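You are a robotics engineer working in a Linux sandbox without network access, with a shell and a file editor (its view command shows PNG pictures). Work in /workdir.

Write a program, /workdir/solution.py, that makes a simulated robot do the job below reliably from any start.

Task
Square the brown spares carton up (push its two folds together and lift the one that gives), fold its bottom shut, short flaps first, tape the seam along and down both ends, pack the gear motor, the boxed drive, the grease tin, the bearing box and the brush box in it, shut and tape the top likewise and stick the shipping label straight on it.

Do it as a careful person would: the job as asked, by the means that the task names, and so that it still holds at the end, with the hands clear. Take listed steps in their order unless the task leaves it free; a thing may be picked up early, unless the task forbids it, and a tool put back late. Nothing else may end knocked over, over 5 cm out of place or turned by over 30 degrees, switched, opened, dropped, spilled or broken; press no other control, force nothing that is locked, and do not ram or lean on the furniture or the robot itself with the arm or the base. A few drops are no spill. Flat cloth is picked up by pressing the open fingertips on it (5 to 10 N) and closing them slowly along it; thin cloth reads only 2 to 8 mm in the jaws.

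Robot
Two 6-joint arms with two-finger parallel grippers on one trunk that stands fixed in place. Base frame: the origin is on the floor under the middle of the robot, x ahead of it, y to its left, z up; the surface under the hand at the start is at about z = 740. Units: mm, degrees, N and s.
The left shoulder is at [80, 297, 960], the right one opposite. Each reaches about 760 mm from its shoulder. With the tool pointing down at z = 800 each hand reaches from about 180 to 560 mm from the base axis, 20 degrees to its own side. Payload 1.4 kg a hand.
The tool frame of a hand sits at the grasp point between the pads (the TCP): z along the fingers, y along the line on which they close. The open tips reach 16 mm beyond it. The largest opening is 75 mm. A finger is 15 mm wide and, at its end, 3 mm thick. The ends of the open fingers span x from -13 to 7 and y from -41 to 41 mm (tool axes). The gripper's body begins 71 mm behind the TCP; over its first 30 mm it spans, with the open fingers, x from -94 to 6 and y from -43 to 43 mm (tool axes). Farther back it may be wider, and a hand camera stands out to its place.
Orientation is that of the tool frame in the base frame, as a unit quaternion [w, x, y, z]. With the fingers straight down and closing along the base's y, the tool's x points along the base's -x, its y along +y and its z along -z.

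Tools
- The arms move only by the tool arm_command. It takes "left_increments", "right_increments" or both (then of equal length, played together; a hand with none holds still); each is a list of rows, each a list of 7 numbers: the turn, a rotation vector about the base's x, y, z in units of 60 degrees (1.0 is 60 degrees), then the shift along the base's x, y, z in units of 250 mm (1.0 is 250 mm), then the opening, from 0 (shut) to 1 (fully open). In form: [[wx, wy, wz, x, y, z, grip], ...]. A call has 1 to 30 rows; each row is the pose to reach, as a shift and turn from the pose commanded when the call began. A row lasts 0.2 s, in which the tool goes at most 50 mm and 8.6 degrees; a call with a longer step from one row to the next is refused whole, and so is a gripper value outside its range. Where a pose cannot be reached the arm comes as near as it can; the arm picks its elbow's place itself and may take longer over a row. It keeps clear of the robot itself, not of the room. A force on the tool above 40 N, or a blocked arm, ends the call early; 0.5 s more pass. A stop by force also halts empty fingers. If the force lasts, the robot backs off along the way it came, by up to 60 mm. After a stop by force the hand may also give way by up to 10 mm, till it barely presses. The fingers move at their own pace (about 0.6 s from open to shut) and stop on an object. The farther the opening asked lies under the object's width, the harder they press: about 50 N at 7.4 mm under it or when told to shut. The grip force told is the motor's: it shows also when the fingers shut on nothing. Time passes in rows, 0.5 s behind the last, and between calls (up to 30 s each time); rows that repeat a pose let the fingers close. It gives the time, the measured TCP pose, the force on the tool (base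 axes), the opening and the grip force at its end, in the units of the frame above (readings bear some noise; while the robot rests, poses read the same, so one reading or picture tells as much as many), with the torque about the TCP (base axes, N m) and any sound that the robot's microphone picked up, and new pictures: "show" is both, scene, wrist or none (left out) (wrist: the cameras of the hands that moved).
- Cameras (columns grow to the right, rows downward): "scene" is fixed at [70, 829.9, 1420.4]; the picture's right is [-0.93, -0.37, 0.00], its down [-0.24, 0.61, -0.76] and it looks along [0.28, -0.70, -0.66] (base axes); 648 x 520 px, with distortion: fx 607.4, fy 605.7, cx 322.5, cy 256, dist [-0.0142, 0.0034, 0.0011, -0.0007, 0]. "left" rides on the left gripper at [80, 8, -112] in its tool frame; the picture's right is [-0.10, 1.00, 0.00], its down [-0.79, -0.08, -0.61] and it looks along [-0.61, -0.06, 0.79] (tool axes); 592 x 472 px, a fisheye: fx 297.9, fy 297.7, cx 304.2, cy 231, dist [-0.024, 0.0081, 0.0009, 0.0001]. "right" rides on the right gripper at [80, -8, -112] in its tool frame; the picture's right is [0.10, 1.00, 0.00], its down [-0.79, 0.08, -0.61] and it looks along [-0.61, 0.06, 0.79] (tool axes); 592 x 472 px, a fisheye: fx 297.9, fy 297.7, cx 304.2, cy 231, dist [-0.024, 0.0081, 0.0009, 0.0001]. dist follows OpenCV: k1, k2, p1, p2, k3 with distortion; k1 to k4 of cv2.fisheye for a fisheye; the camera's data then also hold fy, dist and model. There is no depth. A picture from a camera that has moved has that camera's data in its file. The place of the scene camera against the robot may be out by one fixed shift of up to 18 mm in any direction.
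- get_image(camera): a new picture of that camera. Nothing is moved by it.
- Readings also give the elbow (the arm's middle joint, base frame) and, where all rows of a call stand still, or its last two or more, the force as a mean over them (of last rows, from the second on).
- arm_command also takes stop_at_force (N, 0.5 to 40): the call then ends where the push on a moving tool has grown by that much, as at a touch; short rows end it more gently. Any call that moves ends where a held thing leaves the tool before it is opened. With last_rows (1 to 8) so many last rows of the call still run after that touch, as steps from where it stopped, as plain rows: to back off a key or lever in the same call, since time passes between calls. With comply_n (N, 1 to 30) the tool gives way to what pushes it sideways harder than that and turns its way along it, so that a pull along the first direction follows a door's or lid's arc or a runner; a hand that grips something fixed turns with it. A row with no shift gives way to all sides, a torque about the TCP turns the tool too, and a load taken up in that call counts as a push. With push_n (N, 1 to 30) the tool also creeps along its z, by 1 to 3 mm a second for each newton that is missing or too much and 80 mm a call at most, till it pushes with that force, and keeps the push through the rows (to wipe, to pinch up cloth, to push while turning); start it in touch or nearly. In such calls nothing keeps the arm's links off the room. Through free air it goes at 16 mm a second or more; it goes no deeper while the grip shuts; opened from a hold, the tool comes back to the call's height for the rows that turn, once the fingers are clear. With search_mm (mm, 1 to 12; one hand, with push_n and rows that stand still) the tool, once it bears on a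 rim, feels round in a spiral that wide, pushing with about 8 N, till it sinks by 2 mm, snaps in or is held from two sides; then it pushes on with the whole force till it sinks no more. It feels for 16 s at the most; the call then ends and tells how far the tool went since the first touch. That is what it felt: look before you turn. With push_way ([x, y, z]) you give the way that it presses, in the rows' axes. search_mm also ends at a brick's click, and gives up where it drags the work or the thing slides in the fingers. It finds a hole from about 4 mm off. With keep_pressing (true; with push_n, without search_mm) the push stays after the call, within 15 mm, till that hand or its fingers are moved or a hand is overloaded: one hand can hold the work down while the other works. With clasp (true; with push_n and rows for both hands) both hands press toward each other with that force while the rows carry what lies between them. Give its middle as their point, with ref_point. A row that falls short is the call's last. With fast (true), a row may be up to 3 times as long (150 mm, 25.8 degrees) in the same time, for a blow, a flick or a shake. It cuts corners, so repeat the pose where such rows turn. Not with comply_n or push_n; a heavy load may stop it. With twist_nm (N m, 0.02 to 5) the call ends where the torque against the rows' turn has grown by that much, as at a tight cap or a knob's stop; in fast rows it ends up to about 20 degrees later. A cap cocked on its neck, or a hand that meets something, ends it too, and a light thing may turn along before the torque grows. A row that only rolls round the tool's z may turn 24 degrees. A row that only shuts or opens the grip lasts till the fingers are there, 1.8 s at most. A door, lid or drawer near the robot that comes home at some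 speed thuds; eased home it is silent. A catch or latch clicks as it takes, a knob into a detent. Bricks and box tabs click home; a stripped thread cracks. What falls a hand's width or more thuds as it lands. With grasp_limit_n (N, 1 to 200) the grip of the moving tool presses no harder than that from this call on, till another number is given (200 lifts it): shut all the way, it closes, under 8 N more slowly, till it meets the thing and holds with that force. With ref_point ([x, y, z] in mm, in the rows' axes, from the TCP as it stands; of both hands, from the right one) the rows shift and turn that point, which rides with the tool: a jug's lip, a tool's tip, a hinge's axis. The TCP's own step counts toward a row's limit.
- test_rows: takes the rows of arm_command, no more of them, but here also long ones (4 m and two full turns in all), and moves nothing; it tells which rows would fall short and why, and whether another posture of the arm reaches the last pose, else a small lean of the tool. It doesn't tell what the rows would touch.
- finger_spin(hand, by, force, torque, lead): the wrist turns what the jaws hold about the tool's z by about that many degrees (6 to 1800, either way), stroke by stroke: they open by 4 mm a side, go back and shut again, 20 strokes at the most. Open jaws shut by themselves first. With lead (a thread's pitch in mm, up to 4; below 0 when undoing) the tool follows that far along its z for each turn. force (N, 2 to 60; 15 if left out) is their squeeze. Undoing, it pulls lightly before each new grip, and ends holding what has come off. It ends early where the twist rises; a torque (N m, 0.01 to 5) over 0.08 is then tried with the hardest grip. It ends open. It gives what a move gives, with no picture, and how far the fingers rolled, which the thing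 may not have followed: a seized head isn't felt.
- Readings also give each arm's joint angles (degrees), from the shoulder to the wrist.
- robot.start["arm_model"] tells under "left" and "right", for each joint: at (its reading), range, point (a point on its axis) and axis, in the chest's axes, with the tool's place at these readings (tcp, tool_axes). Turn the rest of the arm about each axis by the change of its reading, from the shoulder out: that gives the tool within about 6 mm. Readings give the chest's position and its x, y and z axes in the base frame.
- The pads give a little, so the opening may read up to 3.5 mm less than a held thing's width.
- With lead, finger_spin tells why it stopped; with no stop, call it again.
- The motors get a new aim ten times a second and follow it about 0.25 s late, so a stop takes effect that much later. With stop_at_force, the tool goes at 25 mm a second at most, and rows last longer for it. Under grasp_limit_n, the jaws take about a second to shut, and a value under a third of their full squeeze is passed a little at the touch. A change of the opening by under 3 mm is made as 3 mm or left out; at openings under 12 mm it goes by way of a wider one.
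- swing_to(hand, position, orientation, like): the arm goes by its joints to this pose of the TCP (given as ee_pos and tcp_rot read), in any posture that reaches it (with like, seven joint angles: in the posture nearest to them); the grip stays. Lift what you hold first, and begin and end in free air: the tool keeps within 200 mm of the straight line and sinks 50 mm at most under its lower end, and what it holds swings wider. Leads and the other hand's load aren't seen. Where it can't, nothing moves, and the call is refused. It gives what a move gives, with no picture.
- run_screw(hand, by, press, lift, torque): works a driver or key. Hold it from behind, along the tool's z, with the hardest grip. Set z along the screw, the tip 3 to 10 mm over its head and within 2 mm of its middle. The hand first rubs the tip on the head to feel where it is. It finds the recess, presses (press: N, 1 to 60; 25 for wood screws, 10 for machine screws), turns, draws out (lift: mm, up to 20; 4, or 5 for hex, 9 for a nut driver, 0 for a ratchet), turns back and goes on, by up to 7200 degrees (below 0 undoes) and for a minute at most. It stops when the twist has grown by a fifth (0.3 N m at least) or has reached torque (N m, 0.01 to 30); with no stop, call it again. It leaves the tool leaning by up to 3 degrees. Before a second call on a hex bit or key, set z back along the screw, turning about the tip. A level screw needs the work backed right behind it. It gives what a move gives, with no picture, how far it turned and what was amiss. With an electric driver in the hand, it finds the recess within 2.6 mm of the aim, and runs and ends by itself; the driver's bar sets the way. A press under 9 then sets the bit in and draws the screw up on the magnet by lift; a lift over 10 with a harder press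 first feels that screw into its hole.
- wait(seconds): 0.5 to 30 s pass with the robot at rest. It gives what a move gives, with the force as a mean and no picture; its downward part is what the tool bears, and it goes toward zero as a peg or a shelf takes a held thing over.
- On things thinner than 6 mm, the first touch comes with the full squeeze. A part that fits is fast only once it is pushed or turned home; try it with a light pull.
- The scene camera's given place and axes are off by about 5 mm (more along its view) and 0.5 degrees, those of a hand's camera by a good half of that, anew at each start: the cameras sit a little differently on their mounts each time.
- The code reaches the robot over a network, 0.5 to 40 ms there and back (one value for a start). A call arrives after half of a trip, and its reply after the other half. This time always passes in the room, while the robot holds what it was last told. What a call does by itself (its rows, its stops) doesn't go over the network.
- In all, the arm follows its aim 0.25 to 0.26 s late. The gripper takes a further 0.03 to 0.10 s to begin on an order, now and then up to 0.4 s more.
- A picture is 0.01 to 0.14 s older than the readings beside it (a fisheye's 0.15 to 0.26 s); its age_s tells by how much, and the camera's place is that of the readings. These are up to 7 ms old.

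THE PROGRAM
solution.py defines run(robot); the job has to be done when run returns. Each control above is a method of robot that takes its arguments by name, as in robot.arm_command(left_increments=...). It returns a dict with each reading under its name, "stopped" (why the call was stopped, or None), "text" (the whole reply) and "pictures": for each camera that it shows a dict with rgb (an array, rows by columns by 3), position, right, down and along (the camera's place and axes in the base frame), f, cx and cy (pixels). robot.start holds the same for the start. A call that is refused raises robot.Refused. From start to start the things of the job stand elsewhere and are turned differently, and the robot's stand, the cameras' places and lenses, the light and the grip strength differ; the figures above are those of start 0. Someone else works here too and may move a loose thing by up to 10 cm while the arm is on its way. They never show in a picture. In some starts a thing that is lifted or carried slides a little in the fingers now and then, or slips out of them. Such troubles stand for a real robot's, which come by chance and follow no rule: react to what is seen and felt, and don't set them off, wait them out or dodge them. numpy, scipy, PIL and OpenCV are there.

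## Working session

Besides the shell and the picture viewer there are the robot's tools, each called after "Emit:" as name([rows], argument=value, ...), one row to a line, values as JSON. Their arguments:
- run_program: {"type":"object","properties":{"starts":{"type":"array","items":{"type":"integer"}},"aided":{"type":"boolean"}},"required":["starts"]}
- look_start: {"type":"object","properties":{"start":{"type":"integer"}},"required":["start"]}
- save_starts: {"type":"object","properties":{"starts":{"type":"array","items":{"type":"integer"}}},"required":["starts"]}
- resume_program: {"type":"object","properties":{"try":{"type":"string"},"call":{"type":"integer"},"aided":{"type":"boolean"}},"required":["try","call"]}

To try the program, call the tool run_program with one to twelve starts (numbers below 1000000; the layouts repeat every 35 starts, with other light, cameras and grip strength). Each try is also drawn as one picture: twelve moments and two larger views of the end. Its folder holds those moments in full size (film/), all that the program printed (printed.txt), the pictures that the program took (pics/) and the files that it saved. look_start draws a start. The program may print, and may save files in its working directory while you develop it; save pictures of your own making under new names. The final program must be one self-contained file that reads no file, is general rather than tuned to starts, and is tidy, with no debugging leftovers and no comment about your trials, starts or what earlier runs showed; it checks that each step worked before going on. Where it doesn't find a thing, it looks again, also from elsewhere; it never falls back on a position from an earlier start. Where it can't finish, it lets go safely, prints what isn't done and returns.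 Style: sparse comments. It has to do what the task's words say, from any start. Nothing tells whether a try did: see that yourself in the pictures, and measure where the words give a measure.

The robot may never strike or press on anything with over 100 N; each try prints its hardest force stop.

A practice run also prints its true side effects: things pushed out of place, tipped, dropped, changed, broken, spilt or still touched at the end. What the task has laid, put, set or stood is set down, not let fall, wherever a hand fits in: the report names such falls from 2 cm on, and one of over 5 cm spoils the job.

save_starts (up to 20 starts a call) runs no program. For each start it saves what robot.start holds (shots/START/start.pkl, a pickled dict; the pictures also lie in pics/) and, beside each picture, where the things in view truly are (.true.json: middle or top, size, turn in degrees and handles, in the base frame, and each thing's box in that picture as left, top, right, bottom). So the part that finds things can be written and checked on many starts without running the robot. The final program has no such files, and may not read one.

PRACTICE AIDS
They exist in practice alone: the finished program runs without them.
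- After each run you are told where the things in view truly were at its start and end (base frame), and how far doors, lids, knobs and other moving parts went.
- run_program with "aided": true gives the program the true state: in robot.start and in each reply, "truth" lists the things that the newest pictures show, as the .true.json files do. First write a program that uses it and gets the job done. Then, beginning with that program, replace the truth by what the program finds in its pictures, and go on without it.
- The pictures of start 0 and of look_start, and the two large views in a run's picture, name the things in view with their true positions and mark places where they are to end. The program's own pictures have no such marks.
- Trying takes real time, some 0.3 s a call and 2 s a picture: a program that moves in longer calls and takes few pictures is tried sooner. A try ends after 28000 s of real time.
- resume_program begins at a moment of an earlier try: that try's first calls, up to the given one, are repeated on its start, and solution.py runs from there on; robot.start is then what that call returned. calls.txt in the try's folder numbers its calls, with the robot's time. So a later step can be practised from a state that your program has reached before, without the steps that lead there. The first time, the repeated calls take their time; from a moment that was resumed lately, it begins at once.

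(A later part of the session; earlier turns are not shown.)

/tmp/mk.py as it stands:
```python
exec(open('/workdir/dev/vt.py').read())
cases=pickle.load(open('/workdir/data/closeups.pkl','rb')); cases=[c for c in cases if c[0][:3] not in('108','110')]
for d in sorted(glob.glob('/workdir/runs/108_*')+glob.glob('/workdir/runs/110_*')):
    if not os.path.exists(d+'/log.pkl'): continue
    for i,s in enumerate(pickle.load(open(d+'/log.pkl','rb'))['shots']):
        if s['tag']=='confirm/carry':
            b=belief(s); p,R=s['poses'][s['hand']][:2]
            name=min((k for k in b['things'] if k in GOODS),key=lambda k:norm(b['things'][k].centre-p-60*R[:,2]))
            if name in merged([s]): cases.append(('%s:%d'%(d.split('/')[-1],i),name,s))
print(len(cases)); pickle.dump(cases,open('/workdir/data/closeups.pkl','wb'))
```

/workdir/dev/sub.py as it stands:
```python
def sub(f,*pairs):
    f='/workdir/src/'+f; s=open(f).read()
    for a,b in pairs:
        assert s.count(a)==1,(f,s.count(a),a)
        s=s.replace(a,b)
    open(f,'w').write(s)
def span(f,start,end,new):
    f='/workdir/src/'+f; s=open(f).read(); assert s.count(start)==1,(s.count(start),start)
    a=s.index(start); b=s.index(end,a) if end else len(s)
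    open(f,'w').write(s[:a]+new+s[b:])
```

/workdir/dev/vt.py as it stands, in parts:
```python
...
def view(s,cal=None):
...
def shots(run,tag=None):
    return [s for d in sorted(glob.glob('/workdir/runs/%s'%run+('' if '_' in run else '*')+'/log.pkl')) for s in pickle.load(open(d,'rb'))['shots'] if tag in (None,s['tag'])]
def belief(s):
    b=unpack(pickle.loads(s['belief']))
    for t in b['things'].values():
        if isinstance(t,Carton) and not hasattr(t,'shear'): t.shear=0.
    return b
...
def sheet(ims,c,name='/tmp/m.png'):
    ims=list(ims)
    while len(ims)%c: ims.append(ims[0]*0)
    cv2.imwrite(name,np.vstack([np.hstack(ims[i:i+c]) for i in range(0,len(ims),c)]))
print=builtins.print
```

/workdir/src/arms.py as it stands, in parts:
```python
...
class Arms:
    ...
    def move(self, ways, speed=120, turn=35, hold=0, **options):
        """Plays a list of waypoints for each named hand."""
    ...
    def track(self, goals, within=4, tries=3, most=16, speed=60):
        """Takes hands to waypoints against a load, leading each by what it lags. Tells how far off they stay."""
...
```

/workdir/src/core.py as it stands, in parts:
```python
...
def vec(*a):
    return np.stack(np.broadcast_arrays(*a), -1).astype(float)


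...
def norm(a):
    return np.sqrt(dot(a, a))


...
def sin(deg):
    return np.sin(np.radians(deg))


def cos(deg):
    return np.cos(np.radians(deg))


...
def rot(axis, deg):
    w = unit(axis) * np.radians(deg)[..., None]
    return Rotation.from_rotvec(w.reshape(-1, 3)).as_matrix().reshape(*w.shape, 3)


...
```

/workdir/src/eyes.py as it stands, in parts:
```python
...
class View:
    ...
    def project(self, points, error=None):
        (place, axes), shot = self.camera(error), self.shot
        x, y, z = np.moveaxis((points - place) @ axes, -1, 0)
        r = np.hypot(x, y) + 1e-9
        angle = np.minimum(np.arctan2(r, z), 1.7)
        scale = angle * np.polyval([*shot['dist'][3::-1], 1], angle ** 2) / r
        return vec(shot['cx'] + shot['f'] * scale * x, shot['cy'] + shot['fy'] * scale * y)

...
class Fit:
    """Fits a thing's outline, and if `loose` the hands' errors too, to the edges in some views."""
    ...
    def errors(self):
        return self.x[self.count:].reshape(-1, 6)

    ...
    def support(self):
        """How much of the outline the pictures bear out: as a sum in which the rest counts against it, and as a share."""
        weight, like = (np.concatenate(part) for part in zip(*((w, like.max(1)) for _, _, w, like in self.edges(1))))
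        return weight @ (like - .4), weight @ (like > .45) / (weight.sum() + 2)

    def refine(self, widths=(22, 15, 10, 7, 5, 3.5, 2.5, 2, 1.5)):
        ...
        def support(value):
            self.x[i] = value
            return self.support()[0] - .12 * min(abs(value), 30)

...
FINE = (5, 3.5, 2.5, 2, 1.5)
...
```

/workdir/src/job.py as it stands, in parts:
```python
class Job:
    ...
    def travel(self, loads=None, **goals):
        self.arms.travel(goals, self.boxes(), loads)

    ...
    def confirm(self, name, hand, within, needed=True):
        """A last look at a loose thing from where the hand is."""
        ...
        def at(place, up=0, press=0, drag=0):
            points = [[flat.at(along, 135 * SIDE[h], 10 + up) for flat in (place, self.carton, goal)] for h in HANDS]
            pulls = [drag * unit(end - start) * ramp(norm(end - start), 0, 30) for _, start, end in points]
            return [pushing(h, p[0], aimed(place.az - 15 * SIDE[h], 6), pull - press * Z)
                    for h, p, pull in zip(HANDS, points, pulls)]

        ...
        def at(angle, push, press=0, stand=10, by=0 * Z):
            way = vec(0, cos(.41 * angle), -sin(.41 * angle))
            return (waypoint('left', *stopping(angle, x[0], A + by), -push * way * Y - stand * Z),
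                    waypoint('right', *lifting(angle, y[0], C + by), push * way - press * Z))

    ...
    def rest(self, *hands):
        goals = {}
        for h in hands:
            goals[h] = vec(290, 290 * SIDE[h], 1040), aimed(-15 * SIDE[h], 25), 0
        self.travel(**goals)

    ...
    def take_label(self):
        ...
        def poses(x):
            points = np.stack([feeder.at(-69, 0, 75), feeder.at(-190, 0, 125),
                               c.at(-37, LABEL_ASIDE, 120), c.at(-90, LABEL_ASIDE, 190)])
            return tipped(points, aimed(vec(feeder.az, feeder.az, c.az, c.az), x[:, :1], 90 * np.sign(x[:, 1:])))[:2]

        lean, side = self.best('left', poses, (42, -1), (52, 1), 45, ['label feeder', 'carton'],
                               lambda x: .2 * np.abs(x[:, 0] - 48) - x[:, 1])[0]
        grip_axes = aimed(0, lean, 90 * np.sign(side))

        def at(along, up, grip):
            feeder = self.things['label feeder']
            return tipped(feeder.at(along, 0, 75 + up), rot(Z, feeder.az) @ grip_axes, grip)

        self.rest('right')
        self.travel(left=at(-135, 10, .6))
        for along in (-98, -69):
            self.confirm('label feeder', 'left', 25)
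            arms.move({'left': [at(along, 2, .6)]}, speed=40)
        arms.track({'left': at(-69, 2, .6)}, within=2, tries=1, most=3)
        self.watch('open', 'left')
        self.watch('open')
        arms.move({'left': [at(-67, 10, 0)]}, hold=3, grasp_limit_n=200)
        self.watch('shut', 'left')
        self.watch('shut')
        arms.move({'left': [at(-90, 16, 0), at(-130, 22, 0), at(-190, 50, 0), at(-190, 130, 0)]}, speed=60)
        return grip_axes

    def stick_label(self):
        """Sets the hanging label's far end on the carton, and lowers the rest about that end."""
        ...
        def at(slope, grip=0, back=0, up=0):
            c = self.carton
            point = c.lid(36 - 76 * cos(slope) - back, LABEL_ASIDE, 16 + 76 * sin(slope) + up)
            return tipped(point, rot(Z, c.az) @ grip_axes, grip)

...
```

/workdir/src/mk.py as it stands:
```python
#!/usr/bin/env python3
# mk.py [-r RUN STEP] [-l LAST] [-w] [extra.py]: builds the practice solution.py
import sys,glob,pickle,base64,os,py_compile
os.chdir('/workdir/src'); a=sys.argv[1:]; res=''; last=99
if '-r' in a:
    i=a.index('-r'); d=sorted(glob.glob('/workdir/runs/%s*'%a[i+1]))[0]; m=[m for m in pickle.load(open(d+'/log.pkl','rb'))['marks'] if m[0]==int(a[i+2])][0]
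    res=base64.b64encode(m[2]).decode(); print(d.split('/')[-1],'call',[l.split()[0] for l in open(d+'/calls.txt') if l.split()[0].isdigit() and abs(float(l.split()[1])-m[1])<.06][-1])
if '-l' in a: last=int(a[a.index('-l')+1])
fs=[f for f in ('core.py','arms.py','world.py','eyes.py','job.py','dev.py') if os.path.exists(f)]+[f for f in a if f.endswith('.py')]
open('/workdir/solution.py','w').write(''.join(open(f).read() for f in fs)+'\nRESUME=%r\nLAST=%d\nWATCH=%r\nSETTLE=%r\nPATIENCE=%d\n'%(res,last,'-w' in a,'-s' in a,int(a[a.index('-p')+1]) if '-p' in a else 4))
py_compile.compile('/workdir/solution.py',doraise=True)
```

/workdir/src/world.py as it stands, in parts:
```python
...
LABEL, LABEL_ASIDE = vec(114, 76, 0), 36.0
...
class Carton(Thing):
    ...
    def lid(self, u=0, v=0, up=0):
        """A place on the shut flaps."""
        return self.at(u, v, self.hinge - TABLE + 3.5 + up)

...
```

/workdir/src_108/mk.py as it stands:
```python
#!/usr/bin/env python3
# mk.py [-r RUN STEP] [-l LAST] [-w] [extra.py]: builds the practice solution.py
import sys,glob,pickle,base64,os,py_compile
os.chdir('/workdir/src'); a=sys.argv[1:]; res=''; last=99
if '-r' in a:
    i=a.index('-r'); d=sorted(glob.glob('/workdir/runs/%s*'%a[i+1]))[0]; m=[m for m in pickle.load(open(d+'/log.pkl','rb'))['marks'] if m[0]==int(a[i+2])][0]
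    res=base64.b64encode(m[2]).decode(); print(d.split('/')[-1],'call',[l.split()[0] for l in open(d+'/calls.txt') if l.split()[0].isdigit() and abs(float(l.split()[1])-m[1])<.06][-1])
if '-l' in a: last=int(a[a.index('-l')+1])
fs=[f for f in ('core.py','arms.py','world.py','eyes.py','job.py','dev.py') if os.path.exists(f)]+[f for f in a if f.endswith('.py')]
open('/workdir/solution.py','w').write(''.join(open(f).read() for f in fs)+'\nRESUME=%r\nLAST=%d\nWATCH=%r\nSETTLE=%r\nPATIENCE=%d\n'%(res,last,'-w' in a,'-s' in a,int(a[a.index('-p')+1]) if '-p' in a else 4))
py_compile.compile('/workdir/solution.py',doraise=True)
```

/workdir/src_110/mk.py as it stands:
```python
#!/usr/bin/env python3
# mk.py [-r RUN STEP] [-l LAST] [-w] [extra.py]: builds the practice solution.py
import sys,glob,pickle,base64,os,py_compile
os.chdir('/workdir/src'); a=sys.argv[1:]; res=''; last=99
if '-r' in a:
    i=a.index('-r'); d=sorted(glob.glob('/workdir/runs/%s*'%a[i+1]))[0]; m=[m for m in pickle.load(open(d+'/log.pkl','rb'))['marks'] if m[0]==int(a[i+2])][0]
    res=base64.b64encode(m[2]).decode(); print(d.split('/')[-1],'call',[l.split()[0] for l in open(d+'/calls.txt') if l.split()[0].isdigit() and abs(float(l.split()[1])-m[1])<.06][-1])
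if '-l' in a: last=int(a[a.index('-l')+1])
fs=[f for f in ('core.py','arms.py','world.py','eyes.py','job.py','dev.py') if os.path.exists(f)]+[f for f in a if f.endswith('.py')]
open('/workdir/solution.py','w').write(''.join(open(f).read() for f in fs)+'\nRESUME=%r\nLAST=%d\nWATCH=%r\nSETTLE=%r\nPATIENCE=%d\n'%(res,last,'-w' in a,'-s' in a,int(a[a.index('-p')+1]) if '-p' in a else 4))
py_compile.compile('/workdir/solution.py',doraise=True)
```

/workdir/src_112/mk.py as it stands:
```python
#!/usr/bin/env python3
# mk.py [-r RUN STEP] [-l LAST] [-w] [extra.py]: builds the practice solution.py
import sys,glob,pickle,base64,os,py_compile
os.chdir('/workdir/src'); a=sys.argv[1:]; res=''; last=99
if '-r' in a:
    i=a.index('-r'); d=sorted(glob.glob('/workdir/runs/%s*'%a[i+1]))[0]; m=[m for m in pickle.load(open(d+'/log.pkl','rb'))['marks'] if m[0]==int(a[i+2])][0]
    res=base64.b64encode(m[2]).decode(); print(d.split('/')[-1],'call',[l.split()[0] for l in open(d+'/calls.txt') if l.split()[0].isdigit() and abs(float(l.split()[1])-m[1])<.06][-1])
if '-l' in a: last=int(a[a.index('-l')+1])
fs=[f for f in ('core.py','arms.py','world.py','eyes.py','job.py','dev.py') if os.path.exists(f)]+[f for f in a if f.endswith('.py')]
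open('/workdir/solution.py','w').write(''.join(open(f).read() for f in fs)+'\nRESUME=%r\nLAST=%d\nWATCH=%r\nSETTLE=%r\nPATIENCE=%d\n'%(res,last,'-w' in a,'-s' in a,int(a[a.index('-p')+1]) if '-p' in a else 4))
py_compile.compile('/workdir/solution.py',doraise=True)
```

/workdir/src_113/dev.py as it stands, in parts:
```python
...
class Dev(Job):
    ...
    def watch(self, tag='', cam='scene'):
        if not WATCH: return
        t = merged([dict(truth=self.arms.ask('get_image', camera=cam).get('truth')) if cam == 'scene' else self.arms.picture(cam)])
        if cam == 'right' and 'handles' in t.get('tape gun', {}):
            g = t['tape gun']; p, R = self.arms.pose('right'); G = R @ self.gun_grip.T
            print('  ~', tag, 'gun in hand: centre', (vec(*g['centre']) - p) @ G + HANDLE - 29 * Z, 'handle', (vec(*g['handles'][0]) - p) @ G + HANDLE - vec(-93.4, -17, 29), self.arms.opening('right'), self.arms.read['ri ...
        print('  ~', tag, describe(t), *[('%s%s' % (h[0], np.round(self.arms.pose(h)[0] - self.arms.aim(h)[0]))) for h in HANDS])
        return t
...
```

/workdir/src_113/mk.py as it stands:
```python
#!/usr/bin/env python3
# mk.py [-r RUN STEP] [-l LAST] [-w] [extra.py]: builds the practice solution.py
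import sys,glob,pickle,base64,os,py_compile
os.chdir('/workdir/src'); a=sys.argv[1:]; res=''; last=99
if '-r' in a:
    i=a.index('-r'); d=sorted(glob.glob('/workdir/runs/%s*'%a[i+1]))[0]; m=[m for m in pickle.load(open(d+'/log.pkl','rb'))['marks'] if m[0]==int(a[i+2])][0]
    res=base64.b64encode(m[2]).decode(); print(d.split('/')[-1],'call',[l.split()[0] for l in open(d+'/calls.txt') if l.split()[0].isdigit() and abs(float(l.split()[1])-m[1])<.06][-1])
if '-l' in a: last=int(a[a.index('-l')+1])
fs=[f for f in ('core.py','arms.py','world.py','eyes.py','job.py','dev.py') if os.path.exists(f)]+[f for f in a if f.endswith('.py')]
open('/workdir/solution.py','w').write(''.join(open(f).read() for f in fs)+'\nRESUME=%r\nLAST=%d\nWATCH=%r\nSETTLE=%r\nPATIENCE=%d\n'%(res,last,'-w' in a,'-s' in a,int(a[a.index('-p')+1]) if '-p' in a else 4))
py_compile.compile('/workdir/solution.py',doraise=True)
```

```bash
cd /workdir/src; cat > /tmp/e.py <<'EOF'
exec(open('/workdir/dev/sub.py').read())
span('job.py', "        self.rest('right')\n        self.travel(left=at(-135, 10, .6))", "        return grip_axes\n", """        self.rest('right')
        self.travel(left=at(-135, 10, .5))
        for along in (-98, -58):
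            self.confirm('label feeder', 'left', 25)
            arms.move({'left': [at(along, 1, .5)]}, speed=40)
        arms.track({'left': at(-58, 1, .5)}, within=2, tries=1, most=3)
        self.watch('open', 'left')
        self.watch('open')
        arms.move({'left': [at(-58, 13, .5)]}, speed=40, hold=1)
        with suppress(Failed):  # the label sticks to the lower finger by now, so it is not to be let go of again
            arms.move({'left': [at(-58, 13, 0)]}, hold=3, grasp_limit_n=200)
        self.watch('shut', 'left')
        self.watch('shut')
        arms.move({'left': [at(-62, 14, 0), at(-84, 18, 0), at(-125, 22, 0), at(-185, 50, 0), at(-185, 130, 0)]}, speed=60)
""")
sub('job.py', ("feeder.at(-69, 0, 75), feeder.at(-190, 0, 125)", "feeder.at(-58, 0, 75), feeder.at(-185, 0, 125)"),
    ("c.lid(36 - 76 * cos(slope) - back, LABEL_ASIDE, 16 + 76 * sin(slope) + up)", "c.lid(40 - 76 * cos(slope) - back, LABEL_ASIDE, 12 + 76 * sin(slope) + up)"))
EOF
cat /workdir/dev/sub.py; python3 /tmp/e.py; sed -n 640,695p job.py; grep -h "find label feeder" -o -r /workdir/runs/11[12]*/log.txt | wc -l; grep -h "label \[" /workdir/runs/11[12]*/log.txt | head -60
```

```text
def sub(f,*pairs):
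    f='/workdir/src/'+f; s=open(f).read()
    for a,b in pairs:
        assert s.count(a)==1,(f,s.count(a),a)
        s=s.replace(a,b)
    open(f,'w').write(s)
def span(f,start,end,new):
    f='/workdir/src/'+f; s=open(f).read(); assert s.count(start)==1,(s.count(start),start)
    a=s.index(start); b=s.index(end,a) if end else len(s)
    open(f,'w').write(s[:a]+new+s[b:])

    # Labelling

    def take_label(self):
        """Pinches the end that sticks out of the feeder, with one finger above and one below, and draws the label off."""
        arms, c, feeder = self.arms, self.carton, self.things['label feeder']

        def poses(x):
            points = np.stack([feeder.at(-58, 0, 75), feeder.at(-185, 0, 125),
                               c.at(-37, LABEL_ASIDE, 120), c.at(-90, LABEL_ASIDE, 190)])
            return tipped(points, aimed(vec(feeder.az, feeder.az, c.az, c.az), x[:, :1], 90 * np.sign(x[:, 1:])))[:2]

        lean, side = self.best('left', poses, (42, -1), (52, 1), 45, ['label feeder', 'carton'],
                               lambda x: .2 * np.abs(x[:, 0] - 48) - x[:, 1])[0]
        grip_axes = aimed(0, lean, 90 * np.sign(side))

        def at(along, up, grip):
            feeder = self.things['label feeder']
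            return tipped(feeder.at(along, 0, 75 + up), rot(Z, feeder.az) @ grip_axes, grip)

        self.rest('right')
        self.travel(left=at(-135, 10, .5))
        for along in (-98, -58):
            self.confirm('label feeder', 'left', 25)
            arms.move({'left': [at(along, 1, .5)]}, speed=40)
        arms.track({'left': at(-58, 1, .5)}, within=2, tries=1, most=3)
        self.watch('open', 'left')
        self.watch('open')
        arms.move({'left': [at(-58, 13, .5)]}, speed=40, hold=1)
        with suppress(Failed):  # the label sticks to the lower finger by now, so it is not to be let go of again
            arms.move({'left': [at(-58, 13, 0)]}, hold=3, grasp_limit_n=200)
        self.watch('shut', 'left')
        self.watch('shut')
        arms.move({'left': [at(-62, 14, 0), at(-84, 18, 0), at(-125, 22, 0), at(-185, 50, 0), at(-185, 130, 0)]}, speed=60)
        return grip_axes

    def stick_label(self):
        """Sets the hanging label's far end on the carton, and lowers the rest about that end."""
        arms, grip_axes = self.arms, self.take_label()

        def at(slope, grip=0, back=0, up=0):
            c = self.carton
            point = c.lid(40 - 76 * cos(slope) - back, LABEL_ASIDE, 12 + 76 * sin(slope) + up)
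            return tipped(point, rot(Z, c.az) @ grip_axes, grip)

        self.travel(left=at(56, up=45), loads={'left': np.array([(x, 0, z, 22) for x in (-20, 20) for z in (40, 90)])})
        self.update_carton(self.views('left'))
        arms.move({'left': [at(56, up=15)]}, speed=50)
        arms.track({'left': at(56, up=12)}, within=1.5, tries=2, most=3)
        arms.move({'left': [at(slope) for slope in (56, 45, 30, 15, 0)]}, speed=30)
        arms.grip('left', .2)
        arms.move({'left': [at(0, .2, 15, 4), at(0, .2, 45, 20), at(0, .2, 55, 70)]}, speed=35)
        self.see_carton()

    def rub_label(self):
        arms, c = self.arms, self.carton
0
  label [48. -0.] 21.5
    label [ 20.8  41.7 189. ] 0.7760289882499833 [885.0, 973.0]
    label [  8.7  43.6 105. ] 1.755551943708987 [844.0, 845.0]
  label [48.  1.] 18.7
    label [ 26.1  29.4 189. ] -1.118651961112839 [885.0, 973.0]
    label [  7.7  31.4 105. ] -0.294622956381712 [844.0, 845.0]
  label [48.  1.] 20.9
    label [ 18.5  36.6 193. ] -0.8985691010818151 [889.0, 976.0]
    label [  4.9  29.4 105. ] -0.7530257149364097 [844.0, 845.0]
  label [48.  1.] 29.6
  label [48.  1.] 27.1
    label [ 30.   34.8 188. ] -0.48217912017096154 [884.0, 971.0]
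    label [  7.   30.1 105. ] -0.4821791201709509 [844.0, 845.0]
  label [48.  1.] 23.2
    label [ 25.9  34.5 187. ] -0.503347862932479 [883.0, 971.0]
    label [  8.5  32.7 105. ] -0.5033478629324719 [844.0, 845.0]
  label [48. -0.] 25.7
    label [ 21.5  30.7 190. ] 0.0012338073183499887 [886.0, 974.0]
    label [  2.9  41.  105. ] 1.0012338073183642 [844.0, 845.0]
  label [48.  1.] 18.7
    label [ 23.6  33.4 191. ] -1.9812962795263367 [887.0, 974.0]
    label [  2.4  26.2 105. ] -1.0879368082386165 [844.0, 845.0]
  label [42.  1.] 9.6
    label [ 18.1  32.5 189. ] 0.6084123894889046 [883.0, 976.0]
    label [  5.2  24.4 105. ] -0.6448620536786684 [845.0, 846.0]
  label [42.  1.] 10.4
    label [ 17.7  35.7 186. ] -0.3890855829866986 [879.0, 973.0]
    label [  1.8  33.5 105. ] 0.6341687312323678 [844.0, 845.0]
  label [48.  1.] 25.0
    label [  8.2 266.3  75. ] 36.183067348614 [814.0, 816.0]
    label [  8.2 266.3  75. ] 36.18306734861399 [814.0, 816.0]
  label [48.  1.] 25.8
    label [ 22.5  34.8 190. ] -0.7148736013560217 [887.0, 973.0]
    label [  5.5  28.1 105. ] -0.6900805669954408 [844.0, 845.0]
  label [48.  1.] 34.3
    label [ 23.8  39.8 190. ] 0.5301849987174947 [886.0, 973.0]
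    label [  0.7  28.3 105. ] -1.4277045878457386 [844.0, 845.0]
  label [48.  1.] 20.7
    label [ 21.5  35.1 192. ] 0.16720452679387776 [889.0, 976.0]
    label [  3.5  29.1 105. ] 1.338877523005074 [844.0, 845.0]
    label [ 21.4  34.4 186. ] 0.31673121480038446 [881.0, 970.0]
    label [ 11.3  26.2 105. ] -0.49761051157016567 [844.0, 845.0]
    label [ 11.   26.2 105. ] -0.97383622340028 [844.0, 845.0]
    label [ 20.4  35.  192. ] -0.26774040280686506 [887.0, 976.0]
    label [ -0.4  30.9 105. ] -0.33557315518082476 [844.0, 845.0]
    label [ -0.5  31.3 105. ] -0.578402731442953 [844.0, 845.0]
    label [ 17.2  31.1 190. ] 0.3329869940403185 [886.0, 975.0]
    label [  1.4  36.9 105. ] 0.08091470530421674 [844.0, 846.0]
    label [  1.1  37.1 105. ] 0.43955815580357793 [844.0, 846.0]
    label [ 21.2  32.9 191. ] 0.07145107820100449 [886.0, 976.0]
    label [  2.8  29.5 105. ] -0.014911600139150494 [844.0, 845.0]
    label [  2.3  29.9 105. ] -0.0040375064611097855 [844.0, 845.0]
    label [ 14.2  37.  188. ] 0.5522015219848377 [881.0, 975.0]
    label [  3.7  32.7 105. ] 0.6398708905093677 [844.0, 846.0]
    label [  3.3  32.9 105. ] 0.23613452373773924 [845.0, 845.0]
    label [ 21.5  31.2 186. ] 0.03215597200078335 [881.0, 970.0]
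    label [  3.1  26.6 105. ] -1.0229890085789144 [844.0, 845.0]
    label [  2.7  25.9 105. ] -1.676194926231414 [844.0, 845.0]
    label [ 19.9  32.  188. ] -0.08245838449181875 [882.0, 974.0]
    label [  3.   32.2 105. ] -0.1664058225021705 [844.0, 845.0]
```

```bash
cd /workdir/src; ./mk.py -r 114_start78 20 -l 22 -w -p 0
```

```text
114_start78 call 414
```

Emit:
resume_program(try="114_start78", call=414, aided=true)

```text
start 78: the program ran to its end; ended at 981 s after 67 calls; force stops 0; side effects: none; picture: runs/117_start78/film.png
truly, at the start (base frame, mm): brown spares carton middle [488.0, 54.0, 742.0], turned -67.0 degrees; gear motor middle [438.0, -447.0, 760.0], turned -79.0 degrees; brown spares carton inside top [447.0, 36.0, 823.0], turned -67.0 degrees; boxed drive middle [416.0, 347.0, 756.0], turned 94.0 degrees; grease tin middle [668.0, -451.0, 760.0], turned -133.0 degrees; bearing box middle [459.0, 238.0, 754.0], turned -150.0 degrees; brush box middle [561.0, 355.0, 751.0], turned 91.0 degrees; shipping label middle [675.0, 303.0, 815.0], turned -69.0 degrees; brown spares carton front bottom flap middle [404.0, 18.0, 742.0], turned to 0.0 degrees (shut 90.0, open 0.0); brown spares carton back bottom flap middle [468.0, -129.0, 751.0], turned to 0.0 degrees (shut 90.0, open 0.0); brown spares carton left bottom flap middle [394.0, 52.0, 748.0], turned to 0.0 degrees (shut 90.0, open 0.0); brown spares carton left wall middle [474.0, 86.0, 748.0], turned to 2.0 degrees (shut 90.0, open 0.0); brown spares carton right bottom flap middle [485.0, -160.0, 745.0], turned to -0.0 degrees (shut 90.0, open 0.0); brown spares carton left top flap middle [555.0, 121.0, 748.0], turned to 0.0 degrees (shut 90.0,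 open 0.0); brown spares carton back wall middle [551.0, -93.0, 751.0], turned to 178.0 degrees (shut 90.0, open 0.0); brown spares carton right wall middle [565.0, -125.0, 745.0], turned to 2.0 degrees (shut 90.0, open 0.0)
truly, at the end (base frame, mm): brown spares carton middle [490.0, 63.0, 792.0], turned -29.0 degrees; shipping label middle [467.0, 13.0, 845.0], turned -121.0 degrees; brown spares carton back top flap middle [431.0, -45.0, 843.0], turned to 90.2 degrees (shut 90.0, open 0.0); brown spares carton left top flap middle [384.0, 28.0, 839.0], turned to 90.0 degrees (shut 90.0, open 0.0); brown spares carton front top flap middle [471.0, 27.0, 843.0], turned to 90.3 degrees (shut 90.0, open 0.0); brown spares carton right top flap middle [517.0, -45.0, 839.0], turned to 90.0 degrees (shut 90.0, open 0.0); brown spares carton back wall middle [411.0, -80.0, 792.0], turned to 90.0 degrees (shut 90.0, open 0.0); brown spares carton left wall middle [348.0, 48.0, 792.0], turned to 90.0 degrees (shut 90.0, open 0.0); brown spares carton right wall middle [553.0, -65.0, 792.0], turned to 90.0 degrees (shut 90.0, open 0.0)
truly, parts that move: brown spares carton front bottom flap turns from 90 (shut) to 0 (open) degrees: 0 at the start, 0 to 0 on the way, 0 at the end; brown spares carton back bottom flap turns from 90 (shut) to 0 (open) degrees: 0 at the start, 0 to 0 on the way, 0 at the end; brown spares carton left bottom flap turns from 90 (shut) to 0 (open) degrees: 0 at the start, 0 to 0 on the way, 0 at the end; brown spares carton left wall turns from 90 (shut) to 0 (open) degrees: 2 at the start, 2 to 90 on the way, 90 at the end; brown spares carton right bottom flap turns from 90 (shut) to 0 (open) degrees: -0 at the start, -0 to -0 on the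 way, -0 at the end; brown spares carton left top flap turns from 90 (shut) to 0 (open) degrees: 0 at the start, 0 to 90 on the way, 90 at the end; brown spares carton back wall turns from 90 (shut) to 0 (open) degrees: 178 at the start, 90 to 178 on the way, 90 at the end; brown spares carton right wall turns from 90 (shut) to 0 (open) degrees: 2 at the start, 2 to 90 on the way, 90 at the end
```

```bash
cd /workdir; head -50 runs/117_start78/log.txt | cut -c1-220; ls runs/117_start78/pics | head -40
```

```text
[20] stick the label on t=870
  take_label l [48.  1.] 34
  spot moved [-9. 16.] 2 labe(-20,14,0)
  spot moved [ 0. -5.] 0 labe(-20,9,0)
  ~ open c[508.  34. 795.] az-38 tip166 lean-13 w[90.0] bt=90 ft=90 lt=90 rt=90 l[-1. -1.  2.] r[ 1.  1. -2.]
  ~ open c[508.  34. 795.] az-38 tip166 lean-13 w[90.0] bt=90 ft=90 lt=90 rt=90 l[-1. -1.  2.] r[ 1.  1. -2.]
  ~ shut c[508.  34. 795.] az-38 tip166 lean-13 w[90.0] bt=90 ft=90 lt=90 rt=90 l[-3. -1. -7.] r[ 1.  1. -1.]
  ~ shut c[508.  34. 795.] az-38 tip166 lean-13 w[90.0] bt=90 ft=90 lt=90 rt=90 l[-3. -1. -7.] r[ 1.  1. -1.]
    fit carton 0.83;  seen moved [-6. -0.] 0 cart(-10,4,0) sh0 [89. 91. 84. 99.] | c[454. -12. 792.] az-29 tip180 lean0 w[90.0] bt=90 ft=90 lt=90 rt=90
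    label [ 40.1 382.3  75. ] 50.108584058622895 [814.0, 816.0]
    fit carton 0.79;  seen moved [6. 3.] 1 cart(-4,7,0) sh0 [99. 85. 84. 86.] | c[454. -11. 792.] az-29 tip180 lean-0 w[90.0] bt=90 ft=90 lt=90 rt=90
    label [ 40.1 382.3  75. ] 50.10858405862289 [814.0, 816.0]
  take_label l [48.  1.] 35
  spot moved [-1.  8.] 1 labe(-21,16,2)
  spot moved [ 1. -6.] -1 labe(-20,11,1)
  ~ open c[502.  28. 795.] az-35 tip168 lean-12 w[90.0] bt=90 ft=90 lt=90 rt=90 l[-2. -0.  1.] r[-0.  1. -1.]
  ~ open c[502.  28. 795.] az-35 tip168 lean-12 w[90.0] bt=90 ft=90 lt=90 rt=90 l[-2. -0.  1.] r[-0.  1. -1.]
  ~ shut c[502.  28. 795.] az-35 tip168 lean-12 w[90.0] bt=90 ft=90 lt=90 rt=90 l[1. 0. 4.] r[-1.  1. -2.]
  ~ shut c[502.  28. 795.] az-35 tip168 lean-12 w[90.0] bt=90 ft=90 lt=90 rt=90 l[1. 0. 4.] r[-1.  1. -2.]
    fit carton 0.83;  seen moved [-7. -3.] -1 cart(-10,4,-1) sh-1 [90. 91. 85. 94.] | c[454. -12. 792.] az-29 tip180 lean0 w[90.0] bt=90 ft=90 lt=90 rt=90
    label [ 25.1  35.1 191. ] 0.10858405862290255 [888.0, 975.0]
    fit carton 0.88;  seen moved [5. 4.] 1 cart(-5,8,0) sh-0 [100. 106.  85. 101.] | c[454. -12. 792.] az-29 tip180 lean0 w[90.0] bt=90 ft=90 lt=90 rt=90
    label [  4.   26.8 105. ] -2.046580762225016 [844.0, 845.0]
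[21] rub the label down t=939
    fit carton 0.84;  seen moved [-1.  0.] 0 cart(-3,5,0) sh1 [82. 92. 85. 87.] | c[450.  -8. 792.] az-29 tip180 lean-0 w[90.0] bt=90 ft=90 lt=90 rt=90
    label [  4.1  26.8 105. ] -2.156226607853764 [844.0, 845.0]
offsets [-0.7  0.7  1.2  0.1 -0.3 -1.3 -0.2  1.2  1.3] [-0.4  0.2  0.5  0.5 -1.4 -3.1 -1.4 -0.5 -1.3]
wall {'arm_command': 97, 'get_image': 15} cpu 9
470_left.json
470_left.png
472_left.json
472_left.png
475_left.json
475_left.png
476_scene.json
476_scene.png
479_left.json
479_left.png
480_scene.json
480_scene.png
483_left.json
483_left.png
491_left.json
491_left.png
492_right.json
492_right.png
495_left.json
495_left.png
497_left.json
497_left.png
500_left.json
500_left.png
501_scene.json
501_scene.png
504_left.json
504_left.png
505_scene.json
505_scene.png
508_left.json
508_left.png
515_left.json
515_left.png
516_right.json
516_right.png
534_left.json
534_left.png
535_right.json
535_right.png
```

```bash
cd /workdir; python3 - <<'EOF'
import cv2,numpy as np,json
d='runs/117_start78/pics/'
ims=[]
for n in ('472_left','475_left','479_left','497_left','500_left','504_left'):
    im=cv2.imread(d+n+'.png'); ims.append(cv2.resize(im[60:330,150:450],None,fx=2,fy=2,interpolation=cv2.INTER_CUBIC))
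cv2.imwrite('/tmp/m.png',np.vstack([np.hstack(ims[:3]),np.hstack(ims[3:])]))
EOF
sed -n 468,510p runs/117_start78/calls.txt | cut -c1-200
```

```text
468 953.1 s arm_command
469 956.5 s arm_command
470 959.4 s arm_command
471 961.2 s arm_command
472 964.5 s arm_command
473 967.5 s arm_command
474 969.4 s arm_command
475 972.8 s arm_command
476 975.7 s arm_command
477 977.4 s arm_command
478 978.6 s arm_command
479 980.6 s arm_command
480 980.6 s get_image
481 980.7 s get_image
```

View /tmp/m.png

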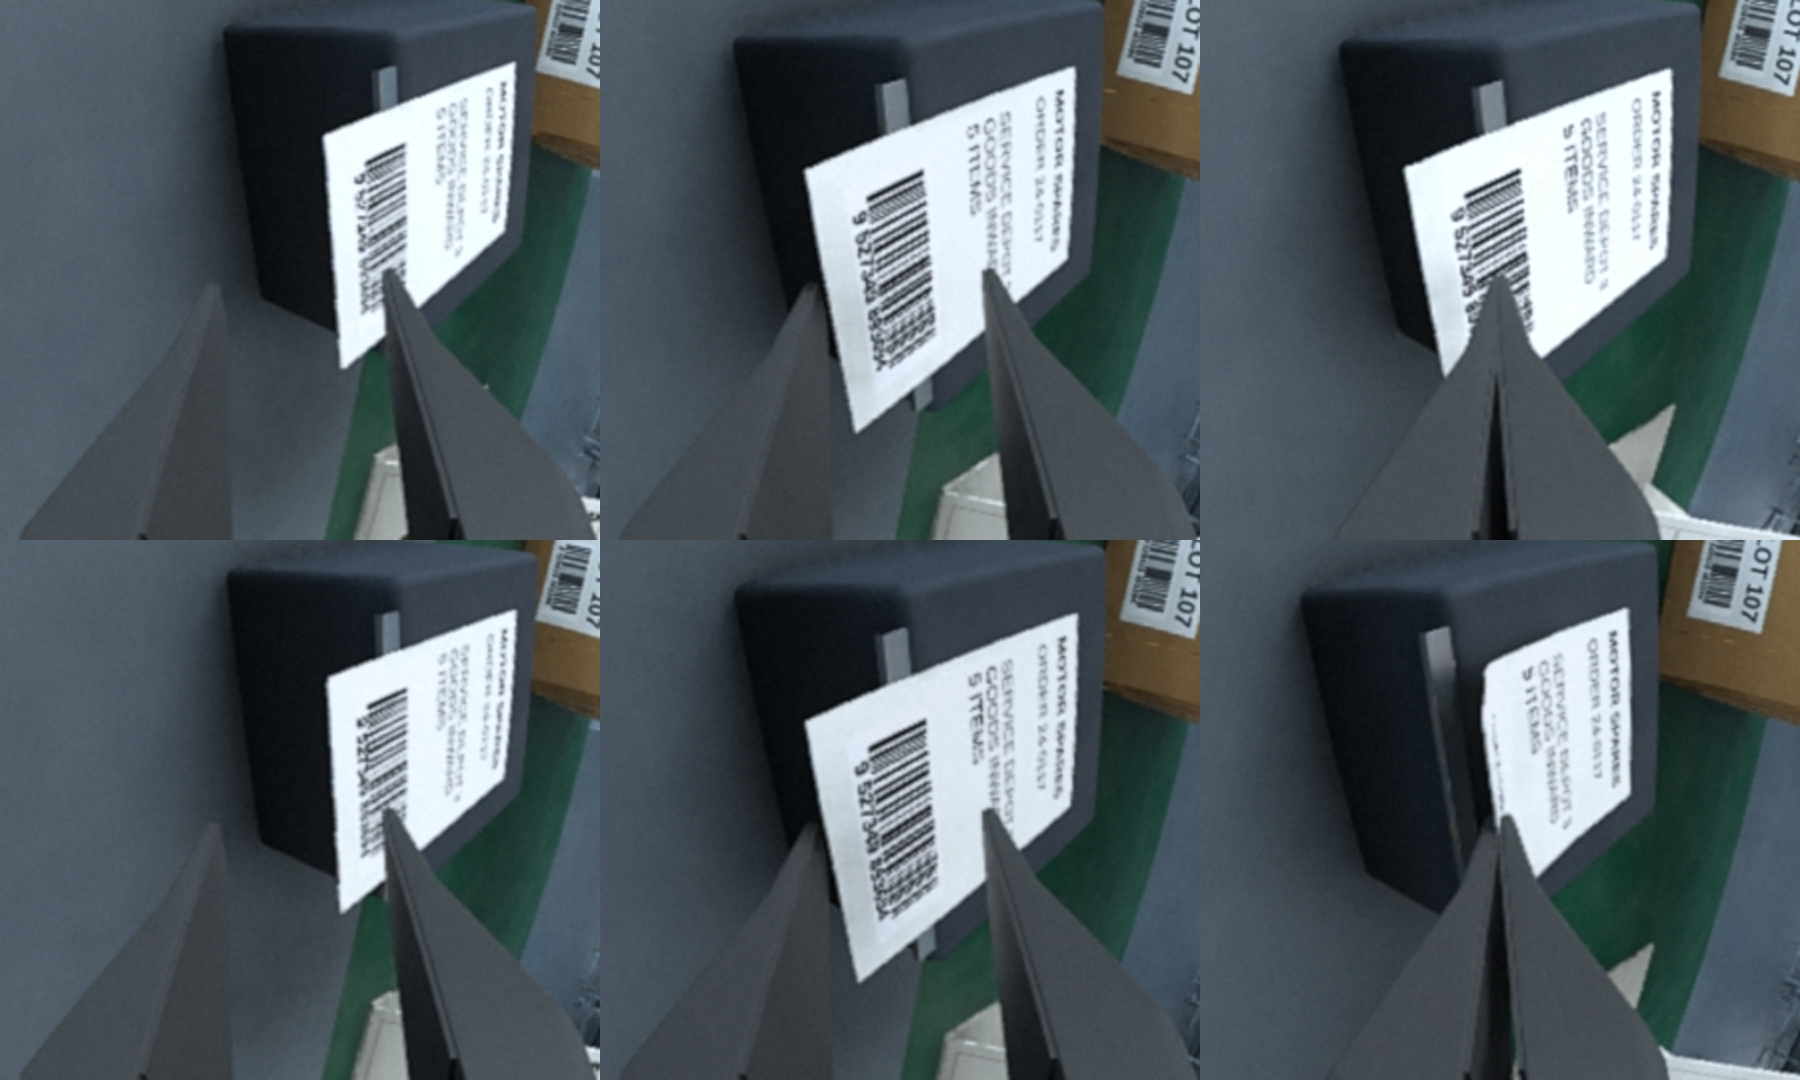

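```bash
cd /workdir; cat > dev/lab5.py <<'EOF'
exec(open('/workdir/dev/vt.py').read())
run=sys.argv[1]
A=shots(run); ims=[]
for s in A:
    if s['hand']!='left' or 'confirm' not in s['tag']: continue
    b=belief(s); v=view(s); f=b['things']['label feeder']; p,R,o=s['poses']['left']
    fit=Fit([v],f,(30,30,15),True,[]).refine((15,10,7)+FINE); e=fit.errors[0]; E=rot(e[:3],norm(e[:3])); T=fit.thing
    p2,R2=p+e[3:],E@R
    loc=lambda q:(q-T.at(0,0,75))@rot(Z,T.az)
    edge=(T.at(-83,0,75)-p2)@R2
    print(s['time'],'share %.2f'%fit.support()[1],'open %.0f'%o,'tip',loc(p2+16*R2[:,2]),'edge in tool',edge,'depth %.1f'%(16-edge[2]),'err',e)
    K=4; im=cv2.resize(v.shot['rgb'][...,::-1].copy(),None,fx=K,fy=K,interpolation=cv2.INTER_CUBIC)
    for q in v.project(T.at(-83,np.array([-38,-10,0,10,38.]),75),e): cv2.circle(im,tuple(np.int32((q+.5)*K)),4,(0,0,255),-1)
    for sg in (-1,1):
        P=p+vec(np.array([7,7,-8,-8.]),sg*o/2,np.array([-10,16,16,-10.]))@R.T
        cv2.polylines(im,[np.int32((v.project(P,0*e)+.5)*K)],False,(0,255,0),1)
    ims.append(im[130*K:300*K,230*K:380*K])
sheet(ims[:8],4)
EOF
python3 dev/lab5.py 117_start78
```

```text
875.2 share 0.98 open 38 tip [-131.4  -18.5   12.4] edge in tool [20.2 23.7 59.2] depth -43.2 err [-1.2  0.5 -0.1  0.2 -0.8  0.1]
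877.2 share 0.98 open 38 tip [-97.4   3.    2.8] edge in tool [-3.   7.4 28.6] depth -12.6 err [-0.7 -0.2  0.   0.  -0.2 -0.5]
879.8 share 0.98 open 38 tip [-60.5  -1.6   1.8] edge in tool [  1.6 -16.3   0.4] depth 15.6 err [-0.6 -0.   0.   0.  -0.3  0.9]
882.6 share 0.98 open 0 tip [-63.4  -0.1   5.3] edge in tool [  0.2 -17.2   5.1] depth 10.9 err [-0.4 -0.1  0.  -0.1 -0.2 -0.8]
910.5 share 0.98 open 38 tip [-138.1   -4.3   12.3] edge in tool [ 5.8 27.7 65.1] depth -49.1 err [-0.3 -0.2 -0.   0.1 -0.3  1.3]
912.6 share 0.98 open 38 tip [-97.7   3.7   2.5] edge in tool [-3.9  7.8 28.6] depth -12.6 err [-0.7 -0.2  0.  -0.  -0.1 -1. ]
915.3 share 0.98 open 38 tip [-59.5   0.8   0.1] edge in tool [ -0.8 -15.9  -1.4] depth 17.4 err [-0.6 -0.1  0.  -0.  -0.1  0.7]
918.0 share 0.64 open 0 tip [-57.8   2.4  16.4] edge in tool [ -2.8 -28.8   7.8] depth 8.2 err [-0.4 -0.3  0.  -0.  -0.2 -0.3]
```

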